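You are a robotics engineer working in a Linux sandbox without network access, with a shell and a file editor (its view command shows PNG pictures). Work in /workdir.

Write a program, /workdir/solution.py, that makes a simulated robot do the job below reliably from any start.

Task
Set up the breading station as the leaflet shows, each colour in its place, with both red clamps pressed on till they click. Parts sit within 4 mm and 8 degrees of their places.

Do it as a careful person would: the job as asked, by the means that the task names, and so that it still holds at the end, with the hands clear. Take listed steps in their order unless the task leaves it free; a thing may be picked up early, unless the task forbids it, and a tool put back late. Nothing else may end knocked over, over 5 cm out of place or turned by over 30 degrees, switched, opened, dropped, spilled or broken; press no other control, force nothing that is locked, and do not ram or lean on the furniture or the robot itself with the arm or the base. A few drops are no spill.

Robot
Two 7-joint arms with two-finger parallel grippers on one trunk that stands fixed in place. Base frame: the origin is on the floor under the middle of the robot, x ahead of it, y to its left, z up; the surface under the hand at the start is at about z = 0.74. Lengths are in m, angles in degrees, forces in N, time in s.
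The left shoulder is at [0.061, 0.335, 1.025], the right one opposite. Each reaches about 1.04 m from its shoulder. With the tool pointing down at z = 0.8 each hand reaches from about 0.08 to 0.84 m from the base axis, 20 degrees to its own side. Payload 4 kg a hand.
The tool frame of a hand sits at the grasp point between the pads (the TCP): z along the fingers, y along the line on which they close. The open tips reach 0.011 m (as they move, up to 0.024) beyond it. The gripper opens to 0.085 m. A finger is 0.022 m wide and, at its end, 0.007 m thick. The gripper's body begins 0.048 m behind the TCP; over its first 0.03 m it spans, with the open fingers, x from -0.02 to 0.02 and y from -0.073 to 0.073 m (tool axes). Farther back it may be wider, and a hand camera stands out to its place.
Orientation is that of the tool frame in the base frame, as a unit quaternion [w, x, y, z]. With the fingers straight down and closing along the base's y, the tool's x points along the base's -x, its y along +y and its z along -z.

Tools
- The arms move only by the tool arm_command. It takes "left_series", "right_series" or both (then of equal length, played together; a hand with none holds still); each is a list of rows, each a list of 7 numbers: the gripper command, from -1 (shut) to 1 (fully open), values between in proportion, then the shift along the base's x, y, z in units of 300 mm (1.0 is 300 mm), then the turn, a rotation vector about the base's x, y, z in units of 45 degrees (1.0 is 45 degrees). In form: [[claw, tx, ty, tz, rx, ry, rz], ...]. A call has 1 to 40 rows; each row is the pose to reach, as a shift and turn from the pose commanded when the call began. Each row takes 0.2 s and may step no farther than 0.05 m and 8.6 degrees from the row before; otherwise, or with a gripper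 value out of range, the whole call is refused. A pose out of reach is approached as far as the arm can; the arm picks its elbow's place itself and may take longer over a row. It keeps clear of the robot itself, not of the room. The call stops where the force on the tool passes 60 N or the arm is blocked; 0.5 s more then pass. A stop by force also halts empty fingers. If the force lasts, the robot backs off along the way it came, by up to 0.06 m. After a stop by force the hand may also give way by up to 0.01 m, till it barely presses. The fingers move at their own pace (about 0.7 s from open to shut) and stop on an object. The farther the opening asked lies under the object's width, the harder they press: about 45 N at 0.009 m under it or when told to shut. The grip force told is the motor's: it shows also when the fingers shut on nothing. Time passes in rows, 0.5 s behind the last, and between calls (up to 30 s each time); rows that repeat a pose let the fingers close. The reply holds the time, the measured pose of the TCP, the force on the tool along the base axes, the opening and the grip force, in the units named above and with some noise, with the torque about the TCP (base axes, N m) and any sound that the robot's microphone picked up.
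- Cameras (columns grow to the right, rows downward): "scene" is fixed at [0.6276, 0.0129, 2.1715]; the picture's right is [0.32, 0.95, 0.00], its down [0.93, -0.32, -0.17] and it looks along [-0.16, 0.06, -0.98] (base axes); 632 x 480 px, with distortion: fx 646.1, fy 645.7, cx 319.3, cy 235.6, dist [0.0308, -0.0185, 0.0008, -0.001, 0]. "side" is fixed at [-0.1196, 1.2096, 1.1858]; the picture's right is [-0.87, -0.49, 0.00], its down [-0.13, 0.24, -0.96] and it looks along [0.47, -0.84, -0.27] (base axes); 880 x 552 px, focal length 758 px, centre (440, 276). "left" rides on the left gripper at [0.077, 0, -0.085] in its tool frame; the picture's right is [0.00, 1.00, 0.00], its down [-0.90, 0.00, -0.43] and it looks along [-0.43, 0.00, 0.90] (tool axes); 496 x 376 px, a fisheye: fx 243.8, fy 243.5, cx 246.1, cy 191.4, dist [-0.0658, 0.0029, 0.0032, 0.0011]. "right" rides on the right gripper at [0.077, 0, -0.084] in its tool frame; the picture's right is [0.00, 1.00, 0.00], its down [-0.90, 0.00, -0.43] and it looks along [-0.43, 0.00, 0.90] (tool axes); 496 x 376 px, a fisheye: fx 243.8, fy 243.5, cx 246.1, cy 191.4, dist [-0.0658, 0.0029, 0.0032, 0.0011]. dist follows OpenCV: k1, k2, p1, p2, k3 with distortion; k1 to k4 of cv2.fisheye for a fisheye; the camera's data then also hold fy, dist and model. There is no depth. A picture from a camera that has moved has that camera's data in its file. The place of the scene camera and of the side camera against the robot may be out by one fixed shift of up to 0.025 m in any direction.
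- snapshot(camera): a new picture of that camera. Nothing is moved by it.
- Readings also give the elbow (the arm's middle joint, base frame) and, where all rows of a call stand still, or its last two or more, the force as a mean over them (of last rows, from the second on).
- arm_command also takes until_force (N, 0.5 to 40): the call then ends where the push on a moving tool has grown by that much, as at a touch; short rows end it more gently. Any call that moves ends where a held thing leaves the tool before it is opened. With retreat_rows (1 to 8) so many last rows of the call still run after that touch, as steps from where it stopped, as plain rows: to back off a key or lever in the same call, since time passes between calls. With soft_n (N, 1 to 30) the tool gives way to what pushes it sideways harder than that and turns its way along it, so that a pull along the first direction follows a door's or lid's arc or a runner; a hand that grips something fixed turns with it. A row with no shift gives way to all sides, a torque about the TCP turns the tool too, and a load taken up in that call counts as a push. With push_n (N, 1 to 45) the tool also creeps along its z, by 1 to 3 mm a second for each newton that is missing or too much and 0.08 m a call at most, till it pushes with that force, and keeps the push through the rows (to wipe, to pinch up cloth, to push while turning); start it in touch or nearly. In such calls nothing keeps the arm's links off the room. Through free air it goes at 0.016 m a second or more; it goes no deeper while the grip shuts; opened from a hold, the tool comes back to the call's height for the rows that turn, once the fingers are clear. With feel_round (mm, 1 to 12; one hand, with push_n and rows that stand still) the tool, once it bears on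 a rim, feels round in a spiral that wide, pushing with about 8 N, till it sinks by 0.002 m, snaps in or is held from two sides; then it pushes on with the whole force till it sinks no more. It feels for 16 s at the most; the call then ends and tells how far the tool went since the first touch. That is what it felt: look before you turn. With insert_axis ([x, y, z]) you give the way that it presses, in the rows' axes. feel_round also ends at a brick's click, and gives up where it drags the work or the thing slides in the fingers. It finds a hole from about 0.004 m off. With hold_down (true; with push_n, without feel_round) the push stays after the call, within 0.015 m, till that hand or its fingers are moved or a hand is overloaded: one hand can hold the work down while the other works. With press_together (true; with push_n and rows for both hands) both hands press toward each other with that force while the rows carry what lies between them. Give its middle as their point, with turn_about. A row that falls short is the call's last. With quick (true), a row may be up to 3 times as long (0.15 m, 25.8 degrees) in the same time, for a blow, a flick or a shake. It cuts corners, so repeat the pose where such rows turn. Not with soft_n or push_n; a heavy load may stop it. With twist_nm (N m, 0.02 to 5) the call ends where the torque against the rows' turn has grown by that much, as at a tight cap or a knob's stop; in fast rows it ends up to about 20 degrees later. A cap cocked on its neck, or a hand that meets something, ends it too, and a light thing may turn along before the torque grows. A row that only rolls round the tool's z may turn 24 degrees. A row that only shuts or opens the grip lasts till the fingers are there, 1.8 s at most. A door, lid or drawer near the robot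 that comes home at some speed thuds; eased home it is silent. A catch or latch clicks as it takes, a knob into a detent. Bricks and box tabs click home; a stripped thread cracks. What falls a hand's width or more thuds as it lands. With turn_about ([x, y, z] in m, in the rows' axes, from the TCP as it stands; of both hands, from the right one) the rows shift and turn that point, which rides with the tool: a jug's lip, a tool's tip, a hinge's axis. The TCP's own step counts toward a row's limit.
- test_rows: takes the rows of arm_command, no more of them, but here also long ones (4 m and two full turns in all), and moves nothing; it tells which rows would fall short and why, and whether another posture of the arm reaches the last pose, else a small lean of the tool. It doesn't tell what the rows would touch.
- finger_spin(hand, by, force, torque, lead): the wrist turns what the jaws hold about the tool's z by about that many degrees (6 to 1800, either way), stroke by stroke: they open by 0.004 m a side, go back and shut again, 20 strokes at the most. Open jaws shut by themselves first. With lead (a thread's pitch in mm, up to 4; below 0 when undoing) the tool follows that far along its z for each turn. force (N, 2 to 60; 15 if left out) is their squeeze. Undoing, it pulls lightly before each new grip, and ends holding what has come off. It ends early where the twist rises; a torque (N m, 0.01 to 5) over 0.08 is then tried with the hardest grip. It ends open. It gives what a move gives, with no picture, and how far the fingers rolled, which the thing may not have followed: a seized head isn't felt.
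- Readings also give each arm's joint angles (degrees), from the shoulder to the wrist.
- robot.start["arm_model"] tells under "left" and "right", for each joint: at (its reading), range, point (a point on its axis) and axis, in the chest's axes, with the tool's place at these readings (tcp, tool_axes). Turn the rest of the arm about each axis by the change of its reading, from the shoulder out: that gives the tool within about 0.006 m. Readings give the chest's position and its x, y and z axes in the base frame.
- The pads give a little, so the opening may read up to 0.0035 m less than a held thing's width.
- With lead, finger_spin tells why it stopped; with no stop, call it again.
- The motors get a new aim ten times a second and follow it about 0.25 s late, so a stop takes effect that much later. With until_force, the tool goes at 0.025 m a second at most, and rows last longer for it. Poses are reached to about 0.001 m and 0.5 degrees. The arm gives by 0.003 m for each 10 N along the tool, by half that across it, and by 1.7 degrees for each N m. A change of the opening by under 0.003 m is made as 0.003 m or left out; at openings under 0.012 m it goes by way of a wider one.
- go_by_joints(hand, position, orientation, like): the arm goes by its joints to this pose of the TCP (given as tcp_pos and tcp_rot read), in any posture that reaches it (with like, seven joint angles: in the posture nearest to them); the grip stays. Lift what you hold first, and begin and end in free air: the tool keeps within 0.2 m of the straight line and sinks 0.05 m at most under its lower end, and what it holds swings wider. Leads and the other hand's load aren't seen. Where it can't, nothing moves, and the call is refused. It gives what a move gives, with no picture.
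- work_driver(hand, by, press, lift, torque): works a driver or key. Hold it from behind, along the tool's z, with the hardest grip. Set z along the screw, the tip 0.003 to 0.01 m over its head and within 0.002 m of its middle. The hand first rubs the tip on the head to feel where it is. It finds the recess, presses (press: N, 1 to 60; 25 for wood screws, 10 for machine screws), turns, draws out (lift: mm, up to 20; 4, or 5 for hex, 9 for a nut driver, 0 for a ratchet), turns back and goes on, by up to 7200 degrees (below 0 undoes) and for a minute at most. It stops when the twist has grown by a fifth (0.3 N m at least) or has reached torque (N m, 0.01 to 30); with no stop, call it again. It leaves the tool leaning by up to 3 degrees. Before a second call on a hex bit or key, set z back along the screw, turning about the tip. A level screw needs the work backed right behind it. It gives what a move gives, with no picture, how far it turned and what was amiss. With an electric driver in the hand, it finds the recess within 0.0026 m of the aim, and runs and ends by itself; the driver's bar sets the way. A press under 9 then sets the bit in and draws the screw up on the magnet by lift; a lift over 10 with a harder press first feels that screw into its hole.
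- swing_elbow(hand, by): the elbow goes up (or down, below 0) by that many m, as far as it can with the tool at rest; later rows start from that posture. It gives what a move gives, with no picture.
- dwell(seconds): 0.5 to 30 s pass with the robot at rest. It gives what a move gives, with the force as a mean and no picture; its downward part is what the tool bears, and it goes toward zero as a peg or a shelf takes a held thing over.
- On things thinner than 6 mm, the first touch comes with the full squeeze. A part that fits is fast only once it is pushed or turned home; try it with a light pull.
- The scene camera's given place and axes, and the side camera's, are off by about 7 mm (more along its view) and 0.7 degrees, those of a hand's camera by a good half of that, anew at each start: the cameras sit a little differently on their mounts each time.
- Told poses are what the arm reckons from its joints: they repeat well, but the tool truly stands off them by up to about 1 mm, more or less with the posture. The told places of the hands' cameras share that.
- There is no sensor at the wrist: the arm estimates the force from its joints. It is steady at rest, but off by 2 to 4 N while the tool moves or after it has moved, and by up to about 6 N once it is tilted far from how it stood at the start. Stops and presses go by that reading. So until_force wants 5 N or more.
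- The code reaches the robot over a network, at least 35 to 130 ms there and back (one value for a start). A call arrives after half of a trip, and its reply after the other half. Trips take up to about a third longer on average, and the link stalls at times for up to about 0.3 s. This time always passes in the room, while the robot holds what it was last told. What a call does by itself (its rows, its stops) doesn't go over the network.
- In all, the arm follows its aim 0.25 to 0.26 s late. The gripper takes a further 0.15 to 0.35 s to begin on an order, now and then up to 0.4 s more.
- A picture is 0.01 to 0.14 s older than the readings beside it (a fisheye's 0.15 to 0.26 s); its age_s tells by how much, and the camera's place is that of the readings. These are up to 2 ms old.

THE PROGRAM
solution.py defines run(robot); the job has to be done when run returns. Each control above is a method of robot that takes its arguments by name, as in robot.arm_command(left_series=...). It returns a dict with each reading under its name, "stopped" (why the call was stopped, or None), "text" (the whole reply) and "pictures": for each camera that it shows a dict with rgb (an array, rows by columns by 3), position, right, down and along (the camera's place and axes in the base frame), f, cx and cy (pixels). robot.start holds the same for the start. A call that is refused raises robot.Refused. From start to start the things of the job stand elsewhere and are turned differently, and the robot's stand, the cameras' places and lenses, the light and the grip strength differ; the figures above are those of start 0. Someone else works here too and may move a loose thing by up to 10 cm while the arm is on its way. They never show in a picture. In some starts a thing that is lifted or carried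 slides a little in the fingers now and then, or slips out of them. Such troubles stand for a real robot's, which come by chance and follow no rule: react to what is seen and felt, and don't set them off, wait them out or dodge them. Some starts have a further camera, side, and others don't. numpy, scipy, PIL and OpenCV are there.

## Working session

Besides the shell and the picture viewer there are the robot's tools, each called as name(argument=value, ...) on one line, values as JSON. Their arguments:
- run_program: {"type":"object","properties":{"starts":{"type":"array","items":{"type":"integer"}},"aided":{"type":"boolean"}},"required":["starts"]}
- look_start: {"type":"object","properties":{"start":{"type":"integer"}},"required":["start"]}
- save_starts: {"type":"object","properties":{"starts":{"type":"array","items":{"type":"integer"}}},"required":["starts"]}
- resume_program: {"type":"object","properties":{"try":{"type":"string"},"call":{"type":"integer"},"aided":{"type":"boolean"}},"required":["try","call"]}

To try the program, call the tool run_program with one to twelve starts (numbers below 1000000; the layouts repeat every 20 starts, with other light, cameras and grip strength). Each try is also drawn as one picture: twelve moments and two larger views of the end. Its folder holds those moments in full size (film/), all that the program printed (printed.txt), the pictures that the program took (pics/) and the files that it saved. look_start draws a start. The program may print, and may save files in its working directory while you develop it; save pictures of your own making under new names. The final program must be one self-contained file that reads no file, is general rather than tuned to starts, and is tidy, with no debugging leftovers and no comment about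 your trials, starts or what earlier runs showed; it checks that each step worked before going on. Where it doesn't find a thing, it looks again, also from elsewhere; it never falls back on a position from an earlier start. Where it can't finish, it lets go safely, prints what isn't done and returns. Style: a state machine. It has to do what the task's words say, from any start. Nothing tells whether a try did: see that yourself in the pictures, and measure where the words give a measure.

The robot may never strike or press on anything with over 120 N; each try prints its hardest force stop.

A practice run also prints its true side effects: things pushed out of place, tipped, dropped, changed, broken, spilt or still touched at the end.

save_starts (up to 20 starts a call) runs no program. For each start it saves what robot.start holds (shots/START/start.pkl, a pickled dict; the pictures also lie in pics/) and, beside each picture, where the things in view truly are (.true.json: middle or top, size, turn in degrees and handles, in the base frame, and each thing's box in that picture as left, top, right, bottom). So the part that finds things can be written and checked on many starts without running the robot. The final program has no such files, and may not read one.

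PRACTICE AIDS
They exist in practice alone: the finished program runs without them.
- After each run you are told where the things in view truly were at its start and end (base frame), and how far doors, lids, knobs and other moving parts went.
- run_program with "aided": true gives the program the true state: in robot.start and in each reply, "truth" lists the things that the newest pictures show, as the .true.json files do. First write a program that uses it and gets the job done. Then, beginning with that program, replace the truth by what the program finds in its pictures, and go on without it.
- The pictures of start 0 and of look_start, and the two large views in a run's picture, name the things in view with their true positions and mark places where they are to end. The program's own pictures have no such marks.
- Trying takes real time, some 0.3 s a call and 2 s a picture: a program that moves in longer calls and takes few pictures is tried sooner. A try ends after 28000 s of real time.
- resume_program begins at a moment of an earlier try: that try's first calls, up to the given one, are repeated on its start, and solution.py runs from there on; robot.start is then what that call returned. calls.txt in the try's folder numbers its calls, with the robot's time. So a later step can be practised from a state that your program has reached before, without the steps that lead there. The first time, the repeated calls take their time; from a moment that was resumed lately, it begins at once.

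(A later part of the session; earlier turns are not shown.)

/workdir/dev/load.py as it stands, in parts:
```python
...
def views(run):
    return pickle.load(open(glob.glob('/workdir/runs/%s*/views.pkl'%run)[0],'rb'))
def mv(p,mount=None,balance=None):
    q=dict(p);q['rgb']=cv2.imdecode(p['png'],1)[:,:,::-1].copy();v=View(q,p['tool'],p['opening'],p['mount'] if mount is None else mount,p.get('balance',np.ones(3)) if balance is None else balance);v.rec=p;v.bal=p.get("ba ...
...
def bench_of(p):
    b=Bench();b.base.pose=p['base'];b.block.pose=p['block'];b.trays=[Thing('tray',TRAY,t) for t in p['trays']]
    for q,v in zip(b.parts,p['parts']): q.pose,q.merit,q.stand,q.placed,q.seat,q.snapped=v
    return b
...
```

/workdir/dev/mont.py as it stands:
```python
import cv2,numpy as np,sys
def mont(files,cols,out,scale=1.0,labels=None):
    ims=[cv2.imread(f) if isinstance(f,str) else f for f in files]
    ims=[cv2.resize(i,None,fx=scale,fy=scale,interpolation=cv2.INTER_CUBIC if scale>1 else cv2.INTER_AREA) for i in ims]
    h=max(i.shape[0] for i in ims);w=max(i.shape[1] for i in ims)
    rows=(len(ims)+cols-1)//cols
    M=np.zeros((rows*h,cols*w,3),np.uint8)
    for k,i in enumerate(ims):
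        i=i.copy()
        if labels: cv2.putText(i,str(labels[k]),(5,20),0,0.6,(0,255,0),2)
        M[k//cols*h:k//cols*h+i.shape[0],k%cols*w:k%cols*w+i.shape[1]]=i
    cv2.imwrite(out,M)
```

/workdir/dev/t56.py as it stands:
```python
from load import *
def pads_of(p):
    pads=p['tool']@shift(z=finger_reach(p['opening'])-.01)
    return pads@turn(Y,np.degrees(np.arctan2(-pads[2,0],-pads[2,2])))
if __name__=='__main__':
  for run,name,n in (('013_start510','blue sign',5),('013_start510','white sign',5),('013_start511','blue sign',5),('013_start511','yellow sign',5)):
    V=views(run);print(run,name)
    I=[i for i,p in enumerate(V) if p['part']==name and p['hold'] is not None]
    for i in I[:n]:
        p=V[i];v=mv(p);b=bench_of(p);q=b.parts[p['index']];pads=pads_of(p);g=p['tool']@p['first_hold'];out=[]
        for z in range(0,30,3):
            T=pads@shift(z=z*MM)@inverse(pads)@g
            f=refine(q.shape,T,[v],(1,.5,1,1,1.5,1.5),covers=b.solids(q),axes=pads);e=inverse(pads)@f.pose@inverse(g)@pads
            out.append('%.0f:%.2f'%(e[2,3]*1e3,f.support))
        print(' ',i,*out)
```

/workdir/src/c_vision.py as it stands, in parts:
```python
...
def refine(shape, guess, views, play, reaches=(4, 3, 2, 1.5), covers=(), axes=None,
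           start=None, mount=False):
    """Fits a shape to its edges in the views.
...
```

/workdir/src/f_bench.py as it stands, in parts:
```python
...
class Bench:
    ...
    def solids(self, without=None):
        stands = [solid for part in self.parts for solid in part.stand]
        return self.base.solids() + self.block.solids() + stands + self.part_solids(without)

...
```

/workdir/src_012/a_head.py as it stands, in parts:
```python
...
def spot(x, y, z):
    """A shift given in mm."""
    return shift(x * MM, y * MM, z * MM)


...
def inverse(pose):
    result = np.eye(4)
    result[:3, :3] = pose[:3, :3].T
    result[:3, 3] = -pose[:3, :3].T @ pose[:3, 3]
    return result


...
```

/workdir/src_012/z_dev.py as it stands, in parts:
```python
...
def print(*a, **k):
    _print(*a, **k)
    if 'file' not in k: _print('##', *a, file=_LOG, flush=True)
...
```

```bash
cd /workdir && cat src/g_plan.py src/h_job.py
```

```text
# ------------------------------------------------------------------------------------- planning

HOVER = 0.07        # how far back from a grasp the hand stops to look
ROOM = 0.8 * MM     # what a hand needs between itself and other things


@functools.lru_cache
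def hand_points(opening):
    return np.concatenate([surface_points(finger_boxes(opening) + HAND_BODY),
                           surface_points(WRIST_BODY, 0.02)])


def effort(hand, tool):
    """How awkward it is for a hand to take or leave a part at this pose of the tool."""
    if lean(tool @ DOWN) > 92:
        return np.inf
    return (lean(tool @ DOWN) / 40) ** 2 + hand.strain(tool, shift(z=0.07) @ tool, tool @ shift(z=-HOVER))


def crowding(obstacles, tool, grasp, room):
    """How tight it is for a hand that comes to a pose along its axis and leaves it upward."""
    open_, shut = hand_points(grasp.opening), hand_points(grasp.width)
    stations = [(tool @ shift(z=-back), open_) for back in (0, 0.02, 0.04, HOVER)]
    stations += [(shift(z=up) @ tool, shut) for up in (0, 0.025, 0.05)]
    stations += [(shift(z=0.03) @ tool @ shift(z=-HOVER), open_)]
    least = np.inf
    for pose, points in stations:
        least = np.minimum(least, obstacles.clearances(carry(pose, points)))
        if least.min() < room:
            return np.inf
    return 1.5 * norm(ramp(least, 8 * MM, 1 * MM) ** 2) + 3 * max(0, ROOM - least.min()) / MM


@dataclass
class Plan:
    part: Part
    hand: Hand
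    grasp: Grasp
    goal: Goal


class Planner:
    """Keeps the cheapest of the plans that it has been asked to consider."""

    def __init__(self, bench, hands, at_work, room=ROOM):
        self.bench, self.hands, self.at_work, self.room = bench, hands, at_work, room
        self.best, self.cost = None, np.inf

    def next_plan(self, due):
        """A plan for one of the parts that are due, or else for one that is in their way."""
        bench = self.bench
        touching = {part: bench.neighbours(part, 4 * MM) for part in due}
        due = [part for part in due
               if not any(other.placed and other.step > part.step for other in touching[part])]
        ready = [part for part in due if self.can_seat(part)]
        loads = {part: [other for other in touching[part] if not (other.placed or standing(other.pose))]
                 for part in ready}
        choices = ([part for part in ready if not loads[part]], sum(loads.values(), []), ready,
                   [other for part in ready for other in bench.neighbours(part, 0.04)],
                   [other for part in due if part not in ready for goal in bench.seats(part)
                    for other in bench.neighbours(part, 0.03, goal.pose)])
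        for parts in choices:
            parts = [part for part in dict.fromkeys(parts) if not part.placed]
            for part in parts:
                if part in ready:
                    self.consider(part, bench.seats(part))
            for part in parts:
                if self.cost > 4:
                    self.consider(part, bench.stops(part, part in ready))
            if self.best:
                return self.best

    def vacant(self, part, goals):
        others = Boxes([solid for other in self.bench.loose() if other is not part
                        for solid in other.solids()])
        return [goal for goal in goals if others.clearance(carry(goal.pose, part.shape.points)) > 0]

    def can_seat(self, part):
        """Whether a hand could put a part in its place, if it had any grasp that it liked."""
        obstacles = self.bench.obstacles(part)
        puts = [(goal.pose @ grasp.pose, grasp)
                for goal in self.vacant(part, self.bench.seats(part)) for grasp in part.grasps]
        return any(min(effort(hand, put) for hand in self.hands) < np.inf
                   and crowding(obstacles, put, grasp, self.room) < np.inf
                   for put, grasp in sorted(puts, key=lambda entry: lean(entry[0] @ DOWN)))

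    def consider(self, part, goals):
        """Tries all ways for either hand to take a part to one of the goals."""
        goals = self.vacant(part, goals)
        obstacles = self.bench.obstacles(part)
        least = min((goal.detour for goal in goals), default=np.inf)
        takes = sorted(((grasp, part.pose @ grasp.pose) for grasp in part.grasps),
                       key=lambda entry: entry[0].cost + (lean(entry[1] @ DOWN) / 40) ** 2)
        for (grasp, take), hand in itertools.product(takes, self.hands):
            cost = grasp.cost + 0.2 * (hand is not self.at_work)
            if least + cost + (lean(take @ DOWN) / 40) ** 2 >= self.cost or (hand, grasp) in part.barred:
                continue
            cost += effort(hand, take)
            if least + cost < self.cost:
                cost += crowding(obstacles, take, grasp, self.room)
            if least + cost < self.cost:
                self.consider_goals(Plan(part, hand, grasp, None), cost, goals, obstacles)

    def consider_goals(self, plan, cost, goals, obstacles):
        hand, grasp = plan.hand, plan.grasp
        roll = hand.roll_at(plan.part.pose @ grasp.pose)
        puts = [goal.pose @ grasp.pose for goal in goals]
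        costs = [cost + goal.detour + effort(hand, put) + abs(hand.roll_at(put) - roll) / 400
                 for goal, put in zip(goals, puts)]
        for index in np.argsort(costs)[:24]:
            if costs[index] < self.cost:
                total = costs[index] + crowding(obstacles, puts[index], grasp, self.room)
                if total < self.cost:
                    self.best, self.cost = Plan(plan.part, hand, grasp, goals[index]), total
# ------------------------------------------------------------------------------ the state machine

class State(Enum):
    SURVEY = auto()
    FIND_BASE = auto()
    CHOOSE = auto()
    SEARCH = auto()
    APPROACH = auto()
    GRASP = auto()
    CARRY = auto()
    INSERT = auto()
    PRESS = auto()
    RELEASE = auto()
    PUT_BACK = auto()
    INSPECT = auto()
    REVIEW = auto()
    FINISH = auto()


class Job:
    TOUCH = 8           # the force at which a careful move stops, in N
    SETBACKS = 14       # how many a part may have before the job is given up

    def __init__(self, robot):
        self.hands = [Hand(robot, "left"), Hand(robot, "right")]
        self.bench = Bench()
        self.hand = None        # the hand at work; the other one is parked
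        self.part = None
        self.plan = None
        self.views = []         # of the part, on the way to it
        self.origin = None      # where the held part was taken from
        self.first_hold = None  # its pose in the tool's frame when the fingers shut
        self.hold = None        # and its pose in that frame now
        self.jams = 0           # how often it has missed its opening
        self.base_seen = False  # the base has been looked for since the part was taken
        self.surveys = 0

    def run(self):
        state = State.SURVEY
        try:
            while state is not State.FINISH:
                state = getattr(self, state.name.lower())()
        except (ArithmeticError, ValueError, cv2.error) as error:
            print(f"{state.name} could not go on: {error}")
        self.finish()

    def setback(self, why, then):
        print(f"{self.part.name}: {why}")
        self.part.setbacks += 1
        if self.part.setbacks < self.SETBACKS:
            return then
        if self.part.setbacks == self.SETBACKS and self.hold is not None:
            return State.PUT_BACK
        return State.FINISH

    # Moving and looking

    def travel(self, hand, target, land=True):
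        """Goes over whatever is in between, no higher than that takes, and down to a pose."""
        points, held = hand_points(round(max(hand.asked, hand.opening), 3)), None
        hand.mend_posture(empty=self.hold is None)
        if self.hold is not None:
            points, held = np.concatenate([points, carry(self.hold, self.part.shape.points)]), self.part
        obstacles = self.bench.obstacles(held, wary=True)
        way, _ = hand.swing(hand.pose, hand.roll(), target)
        ends = np.array([way[0][2, 3], target[2, 3]])
        for height in np.arange(min(ends.min(), 1.1), 1.12, 0.012):
            lifts = np.linspace(*np.maximum(height - ends, 0), len(way))
            over = [hand.within_reach(shift(z=lift) @ pose) for lift, pose in zip(lifts, way)]
            if all(obstacles.clearance(carry(pose, points)) > 0.02 for pose in over):
                break
        return hand.move(*over, *[target] * land)

    def use(self, hand):
        """Puts a hand to work, with the other one out of its way."""
        if hand is not self.hand:
            self.park(self.hands[hand is self.hands[0]])
        self.hand = hand

    def park(self, hand):
        self.travel(hand, hand.upright((0.25, 0.72 * hand.side, 1.04), np.clip(hand.roll(), -90, 90)))

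    def tour(self, stops):
        """Pictures from a row of viewpoints, each a point, the wrist's roll, a pitch and a distance."""
        views = []
        for stop in stops:
            pose = self.hand.within_reach(raised(self.hand.viewpoint(*stop), 0.91), 0.02)
            self.travel(self.hand, pose, land=False)
            views.append(self.hand.look())
        return views

    def tour_base(self, stops):
        """A tour whose points are given in mm in the base's frame."""
        return self.tour([(carry(self.bench.base.pose, np.array(at) * MM), *rest) for at, *rest in stops])

    def glance(self, hover):
        """A picture from beside a hovering pose, to see what shows only edge-on from there."""
        sides = [shift(z=0.03) @ hover @ shift(y=y) for y in (-0.06, 0.06)]
        side = min(sides, key=lambda pose: abs(norm(self.hand.wrist(pose)) - 0.45))
        self.travel(self.hand, side, land=False)
        return self.hand.look()

    def scan(self, middle, turned=0):
        """Looks at an area from four sides, notes what stands there, and gives the pictures."""
        corners = ((-70, -50, 100), (-70, 50, 40), (70, 50, -40), (70, -50, -100))
        frame = shift(*middle, TRAY_FLOOR) @ turn(Z, turned)
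        views = self.tour([(carry(frame, (x * MM, y * MM, 0.03)), roll, 12, 0.27) for x, y, roll in corners])
        overhead = Overhead(views, middle, 0.28)
        self.bench.identify(overhead)
        return overhead

    def see_hold(self):
        """Finds how the part sits in the fingers; gives the picture, or None if they are empty."""
        part, hand = self.part, self.hand
        part.pose = hand.pose @ self.hold
        view = hand.look()
        if hand.opening < self.plan.grasp.width / 2:
            return None
        fit = fit_held(part, hand.pose @ self.first_hold, view, hand.opening, self.bench.solids(part))
        if fit.support > 0.45:
            part.pose, self.hold = fit.pose, inverse(hand.pose) @ fit.pose
        return view

    def over_goal(self, height):
        return shift(z=height) @ self.plan.goal.pose @ inverse(self.hold)

    def let_go(self):
        hand = self.hand
        self.hold = None
        hand.grip(self.plan.grasp.opening)
        hand.move(hand.pose @ shift(z=-0.02), pace=7 * MM, settle=0)
        hand.move(hand.pose @ shift(z=0.02 - HOVER))

    def set_down(self):
        self.hand.move(shift(z=-0.4) @ self.hand.pose, pace=5 * MM, until_force=self.TOUCH)
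        self.part.pose = self.hand.pose @ self.hold
        self.let_go()

    def dropped(self):
        self.let_go()
        return self.setback("it is not in the fingers", State.SEARCH)

    def withdraw(self, why):
        self.jams += 1
        clear = self.over_goal(self.plan.goal.mouth + 0.01)
        self.hand.move(raised(self.hand.pose, clear[2, 3]), pace=6 * MM)
        return self.setback(why, self.retry())

    def retry(self):
        """Another try with the held part; after a few, it is to be taken anew in another way."""
        if self.jams < 4:
            return State.CARRY
        self.part.bar(self.hand, self.plan.grasp)
        return State.PUT_BACK

    def judge(self, pose, views):
        """Notes whether the part is in its place; if not, gives the state that mends that."""
        if not self.bench.find_at(self.part, pose, views):
            return self.setback("not seen in its place", State.SEARCH)
        if not self.bench.check_seat(self.part):
            return self.setback("not properly in its place", State.CHOOSE)
        return None

    # The states

    def survey(self):
        """Checks each hand's camera against the base, and finds the parts on that hand's side."""
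        bench = self.bench
        stops = ((0, 130, -15, 0.3), (120, 110, 22, 0.19), (0, 60, 25, 0.24), (-120, 0, 20, 0.19),
                 (0, -30, -15, 0.3), (110, -70, 15, 0.21), (-110, -120, 22, 0.21), (0, -135, 0, 0.27))
        self.surveys += 1
        if self.surveys > 6:
            print("The cameras could not be checked against the base.")
            return State.FINISH
        for hand in self.hands:
            if not hand.calibrated:
                self.use(hand)
                if bench.base.pose is None:
                    return State.FIND_BASE
                views = self.tour_base([((x, 0, DECK), *rest) for x, *rest in stops])
                hand.calibrated = bench.calibrate(views)
                if not hand.calibrated:
                    return State.FIND_BASE
                hand.balance = bench.colour_balance(views)
                self.scan((0.48, bench.base.pose[1, 3] + 0.35 * hand.side))
        return State.CHOOSE

    def find_base(self):
        """Looks for the base from one viewpoint after another."""
        self.base_seen = True
        x, y = (0.5, 0.05) if self.bench.base.pose is None else self.bench.base.pose[:2, 3]
        for aside, roll in ((0, 120), (0, 30), (-0.12, -30), (0.12, -110), (-0.25, 100), (0.25, 0)):
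            point = np.array([x, y + aside, TABLE])
            view, = self.tour([(point, roll, 15, 0.36)])
            if self.bench.find_base(view, point):
                return State.SURVEY if self.hold is None else State.CARRY
        print("The base was not found.")
        return State.FINISH if self.hold is None else self.setback("nowhere to put it", State.PUT_BACK)

    def choose(self):
        """Plans the next move for the first step that is not complete. Where there is none, the
        parts are looked at anew, and then tighter grasps are allowed."""
        waiting = self.bench.loose()
        if not waiting:
            return State.REVIEW
        if any(part.setbacks >= self.SETBACKS for part in waiting):
            return State.FINISH
        due = [part for part in waiting if part.step == waiting[0].step]
        for self.part in waiting:
            if self.part.pose is None and (self.part in due or not self.part.setbacks):
                return State.SEARCH
        squeeze = min(3, *(part.setbacks for part in due)) * MM
        for room in dict.fromkeys((ROOM, ROOM - squeeze)):
            self.plan = Planner(self.bench, self.hands, self.hand, room).next_plan(due)
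            if self.plan:
                self.part = self.plan.part
                return State.APPROACH
        lying = [part for part in waiting if part.pose is not None and not standing(part.pose)]
        self.part = min(due + lying, key=lambda part: part.setbacks)
        return self.setback("to be looked at anew, as no move was found", State.SEARCH)

    def search(self):
        """Looks for the part in one area after another."""
        part, bench = self.part, self.bench
        part.lose()
        for middle in bench.areas(part):
            self.use(self.hands[int(middle[1] < 0)])
            bench.hunt(part, self.scan(middle, turned=25 * (part.setbacks % 3 - 1)))
            if part.merit > SURE_FIT:
                break
        if part.pose is None:
            part.setbacks += 4
            return self.setback("not found", State.CHOOSE)
        bench.check_seat(part)
        return State.CHOOSE

    def approach(self):
        """Brings the hand over the part, and makes sure that it is still there."""
        part, grasp, hand = self.part, self.plan.grasp, self.plan.hand
        self.use(hand)
        planned, back = part.pose, grasp.pose @ shift(z=-HOVER)
        take, put, up = planned @ grasp.pose, self.plan.goal.pose @ grasp.pose, shift(z=0.07)
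        hand.mend_posture()
        if not hand.can_pass([planned @ back, take, up @ take, up @ put, put]):
            part.bar(hand, grasp)
            return State.CHOOSE
        hand.asked = grasp.opening
        self.views = [self.glance(planned @ back)]
        if not self.bench.track(part, self.views):
            return self.setback("not where it was", State.SEARCH)
        if not self.travel(hand, part.pose @ back):
            part.bar(hand, grasp)
            return self.setback("the hand did not get there", State.CHOOSE)
        self.views.append(hand.look())
        if not self.bench.track(part, self.views):
            return self.setback("not where it was", State.SEARCH)
        distance, angle = gap(take, part.pose @ grasp.pose)
        if distance > 5 * MM or angle > 8:
            return self.setback("it has moved", State.CHOOSE)
        return State.GRASP

    def grasp(self):
        """Goes down around the part, looks once more, shuts the fingers and lifts it a little."""
        part, grasp, hand = self.part, self.plan.grasp, self.hand
        take = part.pose @ grasp.pose
        hand.move(take @ shift(z=-0.04), settle=1)
        hand.move(take, pace=5 * MM, until_force=self.TOUCH)
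        if not self.bench.track(part, self.views + [hand.look()]):
            self.let_go()
            return self.setback("not between the fingers", State.SEARCH)
        distance, angle = gap(hand.pose, part.pose @ grasp.pose)
        if distance > 4 * MM or angle > 6:
            part.bar(hand, grasp)
            self.let_go()
            return self.setback("the fingers did not get round it", State.CHOOSE)
        if distance > 0.7 * MM or angle > 1:
            hand.move(part.pose @ grasp.pose, until_force=self.TOUCH)
        hand.grip(0.0)
        if abs(hand.opening - grasp.width) > min(4 * MM, grasp.width * 0.7):
            self.let_go()
            return self.setback("the fingers did not shut on it", State.SEARCH)
        self.origin, self.jams, self.base_seen, part.snapped = part.pose, 0, False, False
        self.first_hold = self.hold = inverse(hand.pose) @ part.pose
        hand.move(shift(z=0.03) @ hand.pose, pace=6 * MM)
        if not self.see_hold():
            return self.dropped()
        if gap(self.hold, self.first_hold)[0] > 7 * MM and not part.rack:
            return self.setback("it has slid in the fingers", State.PUT_BACK)
        return State.CARRY

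    def carry(self):
        """Brings the part just over its goal, checking its hold and the holder on the way."""
        hand, goal, bench = self.hand, self.plan.goal, self.bench
        arrived = self.travel(hand, self.over_goal(goal.mouth + 0.04))
        for closer in (True, False):
            view = self.see_hold()
            if not view:
                return self.dropped()
            if not arrived:
                self.jams += 2
                return self.setback("the hand did not get there", self.retry())
            if goal.holder is bench.base:
                in_doubt = not bench.track_holder(goal.holder, [view]) or self.jams > 1
                if in_doubt and not self.base_seen:
                    return State.FIND_BASE
            if goal.holder is bench.block and not bench.track_holder(goal.holder, [view]):
                bench.block.pose = None
                return self.setback("the block is not where it was", State.PUT_BACK)
            if closer:
                hand.move(self.over_goal(goal.mouth + 0.02), settle=0)
                hand.move(self.over_goal(goal.mouth + 6 * MM), pace=5 * MM, until_force=self.TOUCH)
        return State.INSERT

    def insert(self):
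        """Lowers the part to its goal, and makes sure that it is in its opening."""
        part, hand, goal = self.part, self.hand, self.plan.goal
        hand.clicked = False
        hand.move(self.over_goal(goal.mouth + 3 * MM), settle=1, until_force=self.TOUCH)
        hand.move(self.over_goal(0 if goal.mouth else -1.5 * MM), pace=2.5 * MM, until_force=self.TOUCH)
        if not goal.mouth:
            return State.RELEASE
        allowed = min(0.45 * goal.mouth, 9 * MM)
        if (part.snaps or self.jams) and hand.pose[2, 3] - self.over_goal(0)[2, 3] > allowed:
            hand.feel_in(self.TOUCH, max(2, 1 + self.jams))
        if not self.see_hold():
            return self.dropped()
        if part.pose[2, 3] - goal.pose[2, 3] > allowed or gap(part.pose, goal.pose)[1] > 10:
            return self.withdraw("it did not go in")
        return State.PRESS if part.snaps else State.RELEASE

    def press(self):
        """Presses a clamp down, gently at first, till it clicks."""
        hand = self.hand
        for force in (20, 40):
            if not hand.clicked:
                hand.move(shift(z=-0.03) @ hand.pose, pace=1.5 * MM, settle=0, until_force=force)
                hand.ease()
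        if not hand.clicked:
            hand.feel_in(45, 1)
        self.part.snapped = hand.clicked
        return State.RELEASE if hand.clicked else self.withdraw("it did not click")

    def release(self):
        """Lets the part go at its goal."""
        part, hand, goal = self.part, self.hand, self.plan.goal
        if part.bias and not goal.detour:
            hand.move(shift(*part.bias * goal.pose[:3, 1]) @ hand.pose, settle=1)
        part.pose = hand.pose @ self.hold
        self.let_go()
        if goal.holder is not self.bench.table:
            part.barred.clear()
        return self.setback("set down to be taken anew", State.CHOOSE) if goal.detour else State.INSPECT

    def put_back(self):
        """Makes the place that the held part came from its goal; failing that, sets it down."""
        if self.plan.goal.holder is self.bench.table:
            self.set_down()
            return self.setback("set down where it was held", State.SEARCH)
        in_rack = self.part.rack and lean(self.origin) < 15
        self.plan.goal = Goal(self.bench.table, self.origin, self.part.mouth if in_rack else 0, 1)
        self.jams = 0
        return State.CARRY

    def inspect(self):
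        """Checks from two sides that the part has come to rest in its place."""
        views = [self.hand.look()]
        views.append(self.glance(self.hand.pose))
        self.bench.track_holder(self.bench.base, views)
        return self.judge(self.plan.goal.pose, views) or State.CHOOSE

    def review(self):
        """Checks the whole station once more."""
        bench = self.bench
        self.use(self.hand)
        stops = ((110, 40, 15), (0, 100, 20), (-110, 0, 15), (0, -100, 20))
        views = self.tour_base([((x, 20, SHOULDER), roll, pitch, 0.26) for x, roll, pitch in stops])
        bench.track_holder(bench.base, views)
        for self.part in bench.parts:
            state = self.judge(bench.base.pose @ self.part.seat, views)
            if state:
                return state
        return State.FINISH

    def finish(self):
        """Sets down whatever is still held, takes the hands away and reports."""
        if self.hold is not None:
            self.set_down()
        for hand in self.hands:
            self.park(hand)
        left = [part.name for part in self.bench.loose()]
        print("Not done: " + ", ".join(left) if left else "The breading station is set up.")


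def run(robot):
    Job(robot).run()
```

```bash
cd /workdir && cat dev/t58.py dev/load.py src/z_dev.py; nproc; free -g
```

```text
from load import *
from t56 import pads_of
for run in sys.argv[1:]:
    V=views(run);print(run);hold=None;t=time.time();n=0
    for i,p in enumerate(V[:-1]):
        if p['hold'] is None or p['state'] not in('grasp','carry','insert'): continue
        b=bench_of(p);q=b.parts[p['index']];pads=pads_of(p);g=p['tool']@p['first_hold']
        if p['state']=='grasp': hold=p['first_hold']
        q.pose=p['tool']@hold
        if p['opening']<.0012: continue
        f=fit_held(q,g,mv(p),p['opening'],b.solids(q));e=inverse(pads)@f.pose@inverse(g)@pads;n+=1
        if f.support>.45: hold=inverse(p['tool'])@f.pose
        old=V[i+1]['hold'];o=None if old is None else inverse(pads)@p['tool']@old@inverse(g)@pads
        if max(norm(e[:3,3]),0 if o is None else norm(o[:3,3]))>.002:
            print(' ',i,q.name.ljust(13),p['state'].ljust(6),'new %.2f'%f.support,(e[:3,3]*1e3).round(1),turn_between(np.eye(4),e).round(1),'old',*(() if o is None else ((o[:3,3]*1e3).round(1),turn_between(np.eye(4),o).round(1))))
    print('  %.2f s each'%((time.time()-t)/n))
import glob,pickle,sys,time
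for f in sorted(glob.glob('/workdir/src/[a-y]_*.py')): exec(compile(open(f).read(),f,'exec'))
from mont import mont
def mk(pic,mount):
    T=np.eye(4);T[:3,:3]=pic['R'];T[:3,3]=pic['p'];return View(pic,T,pic['width'],mount,np.ones(3))
def show(view,items,sc=2,covers=(),crop=None,gam=1):
    im=cv2.resize(np.clip(255*(view.image[:,:,::-1]/255)**gam,0,255).astype(np.uint8),None,fx=sc,fy=sc,interpolation=cv2.INTER_CUBIC);U=[]
    for shape,pose in items:
        e=find_edges(shape,pose,view,2.5,covers)
        if e is None: continue
        uv=(view.project(carry(pose,e.at))+.5)*sc-.5;U.append(uv)
        for q,h,o in zip(uv,e.hit,e.offset): cv2.circle(im,(int(round(q[0])),int(round(q[1]))),1 if sc>1.5 else 0,(0,255,0) if h and abs(o)<1 else (255,0,255),-1)
    if crop and U:
        c=(np.concatenate(U).min(0)+np.concatenate(U).max(0))/2;im=cv2.getRectSubPix(im,(crop,crop),tuple(map(float,c)))
    return im
def fmt(T): return '[%.1f %.1f %.1f] h%.1f l%.1f'%(*(T[:3,3]*1000),heading(T),lean(T))
def views(run):
    return pickle.load(open(glob.glob('/workdir/runs/%s*/views.pkl'%run)[0],'rb'))
def mv(p,mount=None,balance=None):
    q=dict(p);q['rgb']=cv2.imdecode(p['png'],1)[:,:,::-1].copy();v=View(q,p['tool'],p['opening'],p['mount'] if mount is None else mount,p.get('balance',np.ones(3)) if balance is None else balance);v.rec=p;v.bal=p.get("balance",np.ones(3)) if balance is None else balance;return v
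PARTS={p.name:p for p in station_parts()}
def bench_of(p):
    b=Bench();b.base.pose=p['base'];b.block.pose=p['block'];b.trays=[Thing('tray',TRAY,t) for t in p['trays']]
    for q,v in zip(b.parts,p['parts']): q.pose,q.merit,q.stand,q.placed,q.seat,q.snapped=v
    return b
def crop(v,point,size=130,sc=4,gam=.8):
    c=v.project(np.array([point]))[0];A=np.array([[sc,0,size*sc/2-c[0]*sc],[0,sc,size*sc/2-c[1]*sc]])
    im=cv2.warpAffine(cv2.imdecode(v.rec['png'],1),A,(size*sc,size*sc),flags=cv2.INTER_CUBIC)
    return np.clip(255*(im/255)**gam,0,255).astype(np.uint8),A
def overlay(v,shape,pose,size=130,sc=4,covers=(),dots=True,gam=.8):
    im,A=crop(v,carry(pose,shape.middle),size,sc,gam)
    e=find_edges(shape,pose,v,2.5,covers) if dots else None
    if e is not None:
        for q,h,o in zip(v.project(carry(pose,e.at))@A[:,:2].T+A[:,2],e.hit,e.offset): cv2.circle(im,(int(round(q[0])),int(round(q[1]))),1,(0,255,0) if h and abs(o)<1 else (255,0,255),-1)
    return im


# ---- dev wrapper
import pickle as _pk, time as _time, traceback as _tb
_LOG = open("log.txt", "w") if __name__ != "offline" else None
_VIEWS = []
_J = {}
def _log(*a): print(*a, file=_LOG, flush=True)
def _fmt(T): return 'None' if T is None else '[%.1f %.1f %.1f] h%.1f l%.1f' % (*(T[:3, 3] * 1000), heading(T), lean(T))
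def _tfmt(T): return '[%.1f %.1f %.1f] h%.0f l%.0f' % (*(T[:3, 3] * 1000), heading(T @ DOWN), lean(T @ DOWN))
def _ffmt(f): return '%s sup %.2f n %d col %.2f merit %.2f' % (_fmt(f.pose), f.support, f.count, f.colour, f.merit)
_print = print
def print(*a, **k):
    _print(*a, **k)
    if 'file' not in k: _print('##', *a, file=_LOG, flush=True)
class _Robot:
    def __init__(s, r): s._r = r; s.start = r.start; s.n = 0; s.Refused = r.Refused
    def __getattr__(s, name):
        def call(**k):
            s.n += 1
            d = getattr(s._r, name)(**k)
            if name == 'snapshot':
                j = _J['job']; h = j.hands[k['camera'] == 'right']; p = dict(d['pictures'][k['camera']])
                p['png'] = cv2.imencode('.jpg', p.pop('rgb')[:, :, ::-1], [1, 97, cv2.IMWRITE_JPEG_SAMPLING_FACTOR, cv2.IMWRITE_JPEG_SAMPLING_FACTOR_444])[1]
                p.update(tool=h.pose, opening=h.opening, hand=h.name, mount=h.mount.copy(), balance=h.balance, call=s.n, state=_J.get('state'), part=j.part and j.part.name,
                         hold=j.hold, first_hold=j.first_hold, index=j.part and j.bench.parts.index(j.part), base=j.bench.base.pose, block=j.bench.block.pose, parts=[(q.pose, q.merit, q.stand, q.placed, q.seat, q.snapped) for q in j.bench.parts], trays=[t.pose for t in j.bench.trays], truth=d.get('truth'))
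                _VIEWS.append(p); _log('   %d view %d' % (s.n, len(_VIEWS) - 1))
            elif name == 'arm_command':
                n = [q for q in k if q.endswith('series')][0][:-7]; rows = k[n + '_series']
                opt = {a: b for a, b in k.items() if not a.endswith('series')}
                extra = [l for l in d['text'].split('\n') if not l.startswith(('left_', 'right_', 't:', 'chest')) and l.strip() and 'joints allow' not in l and not l.startswith('stopped')]
                _log('   %d t%.0f %s %d rows %s -> %s F%s w%.1f j%s %s %s' % (s.n, d['t'], n[0], len(rows), opt or '', d[n + '_tcp_pos'], d[n + '_contact_force'], d[n + '_gripper_width'] * 1000,
                     np.round(d[n + '_joint angles']).astype(int).tolist(), ('STOPPED ' + str(d['stopped'])[:75]) if d['stopped'] else '', ' | '.join(extra)[:400]))
            elif name == 'test_rows': _log('   %d %s %s' % (s.n, name, d['text'][:300]))
            else: _log('   %d %s %s j%s %s' % (s.n, name, k.get('hand'), np.round(d[k['hand'] + '_joint angles']).astype(int).tolist(), d['stopped'] or ''))
            return d
        return call
def _wrap(cls, name, after):
    f = getattr(cls, name)
    def g(self, *a, **k):
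        r = f(self, *a, **k); after(self, r, *a, **k); return r
    setattr(cls, name, g)
def _state(name):
    f = getattr(Job, name)
    def g(self):
        _J['state'] = name; _log('==', name, self.part.name if self.part else '', 'real %.0f' % (_time.time() - _J['t0'])); return f(self)
    setattr(Job, name, g)
for _s in State: _state(_s.name.lower())
_FITS = []
_refine = refine
def refine(*a, **k):
    f = _refine(*a, **k); _FITS.append(f); return f
_fit_near = fit_near
def fit_near(shape, guess, *a, **k):
    n = len(_FITS); f = _fit_near(shape, guess, *a, **k); kept = _FITS[n]
    axes = a[3] if len(a) > 3 else shift(*carry(guess, shape.middle))
    e = inverse(axes) @ f.pose @ inverse(guess) @ axes
    _log('      fit', 'kept' if f is kept else 'FREED (kept %.2f)' % kept.support, _ffmt(f), 'sh', (e[:3, 3] * 1000).round(1), 'tn', Rotation.from_matrix(e[:3, :3]).as_rotvec(degrees=True).round(1), 'tries', len(_FITS) - n)
    return f
_wrap(Bench, 'track', lambda s, r, part, *a, **k: _log('   track', part.name, r, 'newest %.2f n %d' % (_FITS[-1].support, _FITS[-1].count)))
_wrap(Bench, 'track_holder', lambda s, r, h, *a, **k: _log('   holder', h.name, r))
_wrap(Bench, 'colour_balance', lambda s, r, v: _log('   balance', r.round(3)))
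def _off(s, part):
    m = shift(*part.shape.middle); d, a = gap(part.pose @ m, s.base.pose @ part.seat @ m); return '%.1f mm %.1f deg' % (d * 1000, a if part.shape.spin else lean(part.pose))
_wrap(Bench, 'check_seat', lambda s, r, part: _log('   seat', part.name, r, _off(s, part)))
_wrap(Bench, 'find_base', lambda s, r, *a, **k: _log('   find base', r, _ffmt(max(_FITS[-4:], key=lambda f: f.support))))
_wrap(Bench, 'calibrate', lambda s, r, v: _log('   calibrate', r, _ffmt(_FITS[-1]), (v[0].mount[:3, 3] * 1000).round(2), (Rotation.from_matrix(v[0].mount[:3, :3]).as_rotvec() * 1000).round(1)))
_wrap(Bench, 'identify', lambda s, r, *a, **k: _log('   identify missing:', [p.name for p in s.parts if p.pose is None], 'trays', [_fmt(t.pose) for t in s.trays], 'block', _fmt(s.block.pose)))
_wrap(Bench, 'try_poses', lambda s, r, part, *a, **k: [_log('   found', part.name, _ffmt(f)) for f in _FITS[-90:] if f.pose is part.pose])
_wrap(Planner, 'next_plan', lambda s, r, *a, **k: _log('   plan', r and '%s %s %s cost %.2f grasp %s goal %s %s detour %.1f' % (r.part.name, _fmt(r.part.pose), r.hand.name, s.cost, _tfmt(r.grasp.pose), r.goal.holder.name, _fmt(r.goal.pose), r.goal.detour)))
def run(robot):
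    _J['t0'] = _time.time()
    j = _J['job'] = Job(_Robot(robot))
    try:
        _dev_setup(j)
        j.run()
    except Exception:
        print(_tb.format_exc())
    finally:
        _pk.dump(_VIEWS, open('views.pkl', 'wb'))
def _dev_setup(j): pass
2
               total        used        free      shared  buff/cache   available
Mem:               3           0           3           0           0           3
Swap:              0           0           0
```

```bash
cd /workdir/dev && export OMP_NUM_THREADS=1 OPENBLAS_NUM_THREADS=1 && ls ../runs | tr '\n' ' ' && (python t58.py 013_start510 013_start513 013_start500 > /tmp/a.txt 2>&1 & python t58.py 013_start511 013_start512 013_start503 > /tmp/b.txt 2>&1; wait; cat /tmp/a.txt /tmp/b.txt)
```

```text
002_start5 003_start0 004_start0 005_start0 006_start101 006_start102 006_start105 006_start114 007_start200 007_start201 007_start202 007_start203 007_start204 007_start205 007_start206 007_start207 007_start213 007_start214 007_start218 007_start219 008_start2 009_start2 010_start301 010_start302 010_start304 010_start305 010_start306 010_start313 010_start314 010_start317 011_start2 012_start402 012_start403 012_start407 012_start408 012_start409 012_start410 012_start411 012_start412 012_start413 012_start415 012_start416 012_start417 013_start500 013_start503 013_start510 013_start511 013_start512 013_start513 013_start518 013_start519 014_start511 013_start510
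  100 blue sign     grasp  new 0.94 [ 0.4 -0.4 21.4] [ 0.2 -0.5 -0.4] old [ 3.2 -0.8  6.4] [ 1.2 -0.3  1.9]
  101 blue sign     carry  new 0.95 [ 0.2 -0.5 29.7] [-0.2  0.2 -0. ] old [4.  0.2 2.4] [ 0.  -0.9  1. ]
  102 blue sign     carry  new 0.75 [ 2.2 -0.  13.9] [-0.4 -2.8  0.2] old [3.8 0.5 2. ] [ 1.4 -3.1  0.5]
  103 blue sign     insert new 0.75 [5.5 0.5 1.5] [0.8 0.3 2.3] old [ 2.9 -0.3  3.4] [ 1.8 -5.9  2.8]
  104 blue sign     carry  new 0.57 [ 0.2 -0.1 15.3] [-0.  -3.2  0.2] old [ 3.  -0.   4.6] [ 0.5 -5.9  2.7]
  105 blue sign     carry  new 0.65 [-6.9  0.   0.9] [3.2 0.3 0.4] old [-0.2  0.6  0. ] [ 0.2 -0.8 -0.1]
  106 blue sign     insert new 0.82 [ 5.2 -0.7 -3.2] [ 0.7 -6.3  3.8] old [ 5.3 -0.7 -2.7] [ 0.7 -6.5  3.8]
  107 blue sign     carry  new 0.75 [ 2.8  0.2 11.1] [ 0.5 -5.1  0.4] old [ 1.3 -0.   7.1] [ 0.3 -3.7 -0.2]
  109 blue sign     carry  new 0.78 [ 1.9  0.1 13.2] [-0.9 -4.6  0.3] old [2.2 0.2 9.5] [-0.9 -4.7  0.3]
  110 blue sign     carry  new 0.73 [ 2.8  0.2 14.6] [-0.2 -3.4  0.6] old [2.6 0.2 8.1] [-0.1 -5.2  0.8]
  111 blue sign     insert new 0.39 [ 0.  -0.1 -0. ] [ 0.4  0.5 -0.2] old [2.  0.2 5.7] [ 0.9 -8.8  0.5]
  112 blue sign     carry  new 0.84 [ 2.8  0.1 11.9] [-0.  -5.7  1.1] old [ 1.6  0.1 -0.3] [ 0.2 -8.8  0.3]
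  113 blue sign     carry  new 0.79 [ 1.9  0.  11.6] [ 0.  -8.7 -0.1] old [ 3.3  0.4 10.4] [ 1.5 -4.7 -1.1]
  114 blue sign     insert new 0.70 [3.6 0.6 1.6] [ 1.4 -2.8 -0.2] old [ 4.9 -0.3  0.5] [-0.1  0.4  2.1]
  115 blue sign     carry  new 0.77 [ 0.   0.1 24.7] [-1.3 -0.2  0.2] old [ 0.7  0.1 -2.2] [  1.1 -12.7  -0.8]
  116 blue sign     carry  new 0.72 [3.8 0.1 7.5] [ 0.2 -3.8  0.3] old [3.5 0.1 4.6] [ 0.4 -3.9  0.4]
  117 blue sign     insert new 0.80 [3.  0.2 6. ] [ 1.  -3.   0.4] old [3.1 0.2 5.1] [ 1.  -3.   0.4]
  118 blue sign     carry  new 0.79 [-0.1 -0.4 23.1] [ 0.2 -0.5 -0.7] old [3.5 0.2 8.6] [ 0.2 -1.2  0.9]
  119 blue sign     carry  new 0.77 [ 2.8 -0.1 18. ] [-1.2  1.4  1.6] old [0.  0.2 0. ] [ 0.  -0.   0.1]
  120 blue sign     insert new 0.77 [ 3.1  0.2 15.6] [0.8 1.8 0.3] old [-0.3 -0.1 -2.1] [ 0.6 -2.7 -0.6]
  121 blue sign     carry  new 0.89 [ 2.1  0.5 17.7] [-1.8 -1.7 -0.2] old [ 3.5  0.7 -1.1] [ 0.2 -2.5  2.1]
  122 blue sign     carry  new 0.77 [ 1.4 -0.1 18.7] [-0.3 -2.5 -0.1] old [ 1.1  0.1 11.8] [ 0.1 -5.1 -0. ]
  123 blue sign     insert new 0.56 [ 0.1 -0.3 -0. ] [ 0.6  0.3 -0.2] old [3.2 0.2 3.7] [ 0.9 -2.8  0.5]
  124 blue sign     carry  new 0.75 [ 4.7  0.4 -2.2] [ 1.8 -0.4  1.9] old [ 4.7  0.4 -2. ] [ 1.8 -0.3  1.9]
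  125 blue sign     carry  new 0.69 [ 3.8 -0.1 12.7] [ 0.4  2.3 -0. ] old [ 1.6 -0.5  5.4] [ 0.5 -5.7  1. ]
  158 white sign    carry  new 1.00 [ 0.2 -0.8  4.3] [ 1.5 -0.1 -0.3] old [-0.1 -0.4 -0.4] [ 1.4  1.  -0.3]
  182 purple shaker grasp  new 0.92 [ 0.3 -0.  23.2] [ 0.2  0.1 -0. ] old [ 3.6 -0.1 16.3] [ 0.2 -0.9  0.2]
  183 purple shaker carry  new 0.87 [ 0.3 -0.3 23.9] [ 0.1  0.2 -0. ] old [ 1.6 -0.2 21.9] [ 0.1 -0.  -0. ]
  184 purple shaker carry  new 0.88 [ 0.3 -0.  23.4] [ 0.1  0.2 -0. ] old
  198 blue shaker   carry  new 0.90 [0.1 0.2 4. ] [-0.2  0.1 -0. ] old [0.2 0.2 3.8] [-0.2  0.   0. ]
  199 blue shaker   carry  new 0.93 [ 0.1 -0.1  4.1] [-0.2 -0.  -0. ] old [ 0.2 -0.1  4.1] [-0.2 -0.  -0. ]
  200 blue shaker   insert new 0.92 [-0.1  0.1  7. ] [ 0.1 -0.5 -0. ] old
  1.51 s each
013_start513
  52 blue pan      carry  new 0.79 [-0.1 -0.5  2. ] [ 0.4 -0.4 -0.1] old [-0.4 -0.3  2.5] [ 0.2 -0.4 -0.3]
  1.56 s each
013_start500
  1.50 s each
013_start511
  83 clamp         carry  new 0.94 [-0.2  0.4 -2.8] [-0.1 -0.1  0.2] old [-1.2  0.1 -0.8] [-0.1 -0.5  0.1]
  94 clamp         insert new 0.90 [-0.1  0.2 -2.2] [ 0.2 -0.  -0.2] old
  101 blue sign     carry  new 0.97 [0.1 0.2 3. ] [ 0.2 -0.4  0.2] old [1.1 0.1 0.3] [ 0.1 -0.7  0.2]
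  102 blue sign     carry  new 0.96 [-0.   0.1  2.9] [ 0.2 -0.6 -0.1] old [0.9 0.  1.8] [ 0.2  0.1 -0.1]
  103 blue sign     insert new 0.98 [0.4 0.1 2.8] [ 0.1 -0.3  0.2] old [0.7 0.  2.3] [ 0.  -0.3  0.2]
  104 blue sign     carry  new 0.97 [0.4 0.1 2.6] [-0.1 -0.4  0.1] old [0.7 0.1 2.1] [-0.  -0.5  0.1]
  105 blue sign     carry  new 0.97 [0.1 0.2 3. ] [ 0.3 -0.6 -0. ] old [1.5 0.1 1.3] [0.3 0.3 0.1]
  106 blue sign     insert new 0.99 [ 0.3 -0.   2.9] [-0.3 -1.1 -0. ] old [ 0.9 -0.1  2.1] [-0.3 -0.9 -0. ]
  107 blue sign     carry  new 0.95 [0.5 0.  2. ] [ 0.1 -1.6  0.1] old [0.6 0.  1.9] [ 0.  -1.6  0.1]
  109 blue sign     carry  new 0.95 [0.1 0.4 2.5] [ 0.1 -1.4  0.1] old [0.2 0.2 2.3] [ 0.1 -1.5  0.3]
  110 blue sign     carry  new 0.88 [-0.2  0.   2.2] [ 0.1 -0.7  0. ] old [0.4 0.  2.2] [ 0.1 -1.6  0.1]
  111 blue sign     insert new 0.96 [ 0.3 -0.   2.6] [ 0.3 -1.2  0. ] old
  117 yellow sign   grasp  new 0.86 [ 5.4 -0.2  4. ] [ 0.8 -1.2 -0.4] old [ 1.8 -0.   2.6] [-0.5  3.5 -0.4]
  118 yellow sign   carry  new 1.00 [-0.2  0.5 16.3] [ 0.4 -0.1  0.2] old [ 2.2  0.3 -0.5] [ 0.1  2.9 -0.2]
  119 yellow sign   carry  new 0.87 [-0.   0.7 13.8] [-0.6 -0.3  0.1] old [ 4.3  0.7 10.1] [-0.5  3.2 -0.1]
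  120 yellow sign   insert new 0.91 [-0.1  0.7 15.2] [-0.6  0.1 -0. ] old [-0.1  0.7 -0. ] [-0.4 -0.2 -0.1]
  121 yellow sign   carry  new 0.97 [-0.2  0.6 16. ] [0.4 0.1 0.2] old [4.7 0.5 4.6] [ 0.3 -1.7 -0.1]
  122 yellow sign   carry  new 0.88 [-0.   0.5 16.6] [-0.4 -0.1 -0. ] old [5.6 0.3 6.1] [-0.4 -2.6  0.1]
  123 yellow sign   insert new 0.70 [0.1 0.7 0. ] [-0.5  0.2  0.5] old [ 2.8  0.5 13. ] [-0.3 -2.4  1.1]
  124 yellow sign   carry  new 1.00 [ 0.2  0.7 16.5] [-0.1 -4.6  0.1] old [ 0.2  0.6 16.5] [-0.1 -4.6  0.1]
  126 yellow sign   carry  new 1.00 [ 1.   0.7 16.4] [ 0.1 -4.6  0.2] old [ 1.1  0.7 16.5] [ 0.2 -4.6  0.3]
  127 yellow sign   carry  new 1.00 [ 0.6  0.4 16.6] [ 0.2 -4.6 -0.1] old [ 0.7  0.4 16.3] [ 0.2 -4.5 -0.1]
  128 yellow sign   insert new 0.92 [ 2.7  0.4 13.9] [ 0.2 -3.  -0. ] old
  135 white sign    carry  new 0.98 [0.2 0.4 5. ] [-0.3 -0.5  0.5] old [0.7 0.2 4.5] [-0.2 -0.7  0.7]
  136 white sign    carry  new 0.99 [0.2 0.5 5. ] [-0.3 -0.6  0.4] old [2.4 0.3 2.4] [-0.2 -1.5  0.7]
  137 white sign    insert new 1.00 [0.1 0.5 5. ] [-0.1 -0.6  0.8] old
  154 purple shaker carry  new 0.93 [-0.   1.   3.3] [ 0.1  0.1 -0. ] old [0.2 0.5 2.6] [-0.4  0.1 -0. ]
  155 purple shaker insert new 0.91 [0.2 0.9 3.1] [ 0.3 -0.1  0. ] old
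  1.48 s each
013_start512
  31 blue pan      insert new 0.93 [-0.1 -0.2  3.3] [ 0.6 -0.2  0.1] old
  132 white sign    carry  new 1.00 [-0.2 -0.1  2.7] [-0.1  0.1 -0.2] old [-0.2 -0.1  2.4] [-0.2  1.  -0.2]
  139 black shaker  grasp  new 0.94 [ 0.1  0.4 17.5] [-0.3  0.   0. ] old [ 2.9  0.4 11.3] [-0.5 -1.  -0.8]
  140 black shaker  carry  new 0.89 [ 0.4  0.5 18. ] [-0.5  0.2  0. ] old [ 1.   0.5 17. ] [-0.5 -0.   0. ]
  141 black shaker  carry  new 0.92 [ 0.3  0.5 18. ] [-0.5  0.2  0. ] old
  1.54 s each
013_start503
  47 blue pan      carry  new 0.86 [-0.2  0.1  7.7] [0.8 0.1 0.1] old [-0.5  0.1  8.2] [ 0.6  0.2 -0.1]
  48 blue pan      carry  new 0.88 [-0.2  0.1  7.1] [1.  0.1 0.2] old [-0.7  0.2  7.5] [ 0.8  0.3 -0.1]
  49 blue pan      insert new 0.93 [-0.1  0.2  7.5] [0.5 0.1 0. ] old
  64 grid          grasp  new 0.97 [-0.1  0.1  3.7] [-0.4 -0.3  0.8] old [-0.1  0.1  3.8] [-0.4 -0.6  0.8]
  65 grid          carry  new 0.91 [ 0.  -0.   3.7] [-0.4 -0.1  0.8] old [ 0.1 -0.   3.7] [-0.4 -0.3  0.8]
  66 grid          carry  new 0.90 [ 0.1 -0.   3.7] [-0.3 -0.   0.8] old [ 0.2 -0.1  3.6] [-0.3 -0.5  0.8]
  67 grid          insert new 0.96 [0.  0.2 3.2] [-0.5 -0.2  0.7] old
  146 blue shaker   carry  new 0.84 [0.  0.8 5.1] [-0.6 -0.1  0. ] old [0.4 0.6 4.2] [-0.8 -0.3  0. ]
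  147 blue shaker   carry  new 0.88 [-0.   1.   5.2] [-0.5 -0.   0. ] old [-0.1  0.5  5.4] [-0.8 -0.   0. ]
  148 blue shaker   insert new 0.84 [0.1 0.8 4.3] [-0.5 -0.4  0. ] old
  1.60 s each
```

```bash
cd /workdir/dev && export OMP_NUM_THREADS=1 OPENBLAS_NUM_THREADS=1 && cat > t60.py <<'E'
from load import *
from t56 import pads_of
# slide profile: support against the slide, with the rest tight
cases=[('013_start510',(100,101,102,104,115,118,158)),('013_start511',(117,118,119,120,123,110))]
for run,ids in cases:
    V=views(run)
    for i in ids:
        p=V[i];b=bench_of(p);q=b.parts[p['index']];pads=pads_of(p);g=p['tool']@p['first_hold'];v=mv(p)
        row=[]
        for d in range(0,31,2):
            gg=pads@spot(0,0,d)@inverse(pads)@g
            f=refine(q.shape,gg,[v],(0.3,0.5,0.3,0.7,0.5,0.7),covers=b.solids(q),axes=pads)
            row.append('%d/%d'%(round(f.support*f.count),f.count))
        print(run[-3:],i,q.name[:5],p['state'],' '.join(row))
E
python t60.py; cat t56.py | head -12
```

```text
510 100 blue  grasp 21/48 20/48 23/48 24/47 25/47 24/48 27/48 28/47 21/31 23/32 21/29 21/27 25/28 24/26 24/26 25/26
510 101 blue  carry 21/48 21/48 22/48 28/47 21/47 22/48 24/48 28/47 28/44 33/44 32/43 32/41 35/41 39/41 39/41 39/40
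510 102 blue  carry 22/48 20/48 25/48 27/47 20/47 21/48 20/48 22/47 25/47 23/42 24/41 23/41 24/41 26/41 17/28 17/28
510 104 blue  carry 20/47 18/48 18/48 18/48 18/47 19/47 19/45 20/45 22/44 22/46 23/42 25/42 23/41 28/41 26/41 25/40
510 115 blue  carry 16/48 17/48 23/48 22/47 21/47 17/48 20/47 24/48 24/46 26/45 27/44 25/42 31/42 29/42 29/42 24/41
510 118 blue  carry 26/48 26/48 27/48 27/47 27/47 26/47 27/48 27/47 27/45 29/41 30/41 26/41 33/41 25/40 29/40 30/40
510 158 white carry 38/46 35/46 40/45 36/44 32/44 23/37 23/37 21/35 18/36 18/35 14/34 12/31 13/31 11/30 8/29 10/29
511 117 yello grasp 24/46 25/48 30/53 35/51 26/54 26/44 29/52 29/44 28/31 25/29 14/28 14/28 18/27 18/27 13/27 18/26
511 118 yello carry 28/42 27/42 34/48 30/45 25/47 40/50 32/46 33/45 44/44 37/43 27/43 27/42 26/44 23/44 31/50 28/50
511 119 yello carry 33/48 28/50 34/54 37/54 41/53 39/52 44/52 43/50 43/50 33/45 31/44 33/42 32/42 29/42 27/40 25/40
511 120 yello insert 36/45 36/47 33/53 32/52 35/51 41/50 39/52 44/52 43/44 30/44 29/42 28/42 31/42 26/40 28/40 25/40
511 123 yello insert 34/48 35/46 35/52 37/51 29/51 28/50 30/50 35/50 28/50 29/50 30/42 31/42 24/40 27/40 23/40 26/38
511 110 blue  carry 35/50 49/56 48/55 47/55 42/48 35/48 30/41 21/33 31/46 19/31 19/32 28/44 27/42 28/42 29/42 28/40
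from load import *
def pads_of(p):
    pads=p['tool']@shift(z=finger_reach(p['opening'])-.01)
    return pads@turn(Y,np.degrees(np.arctan2(-pads[2,0],-pads[2,2])))
if __name__=='__main__':
  for run,name,n in (('013_start510','blue sign',5),('013_start510','white sign',5),('013_start511','blue sign',5),('013_start511','yellow sign',5)):
    V=views(run);print(run,name)
    I=[i for i,p in enumerate(V) if p['part']==name and p['hold'] is not None]
    for i in I[:n]:
        p=V[i];v=mv(p);b=bench_of(p);q=b.parts[p['index']];pads=pads_of(p);g=p['tool']@p['first_hold'];out=[]
        for z in range(0,30,3):
            T=pads@shift(z=z*MM)@inverse(pads)@g
```

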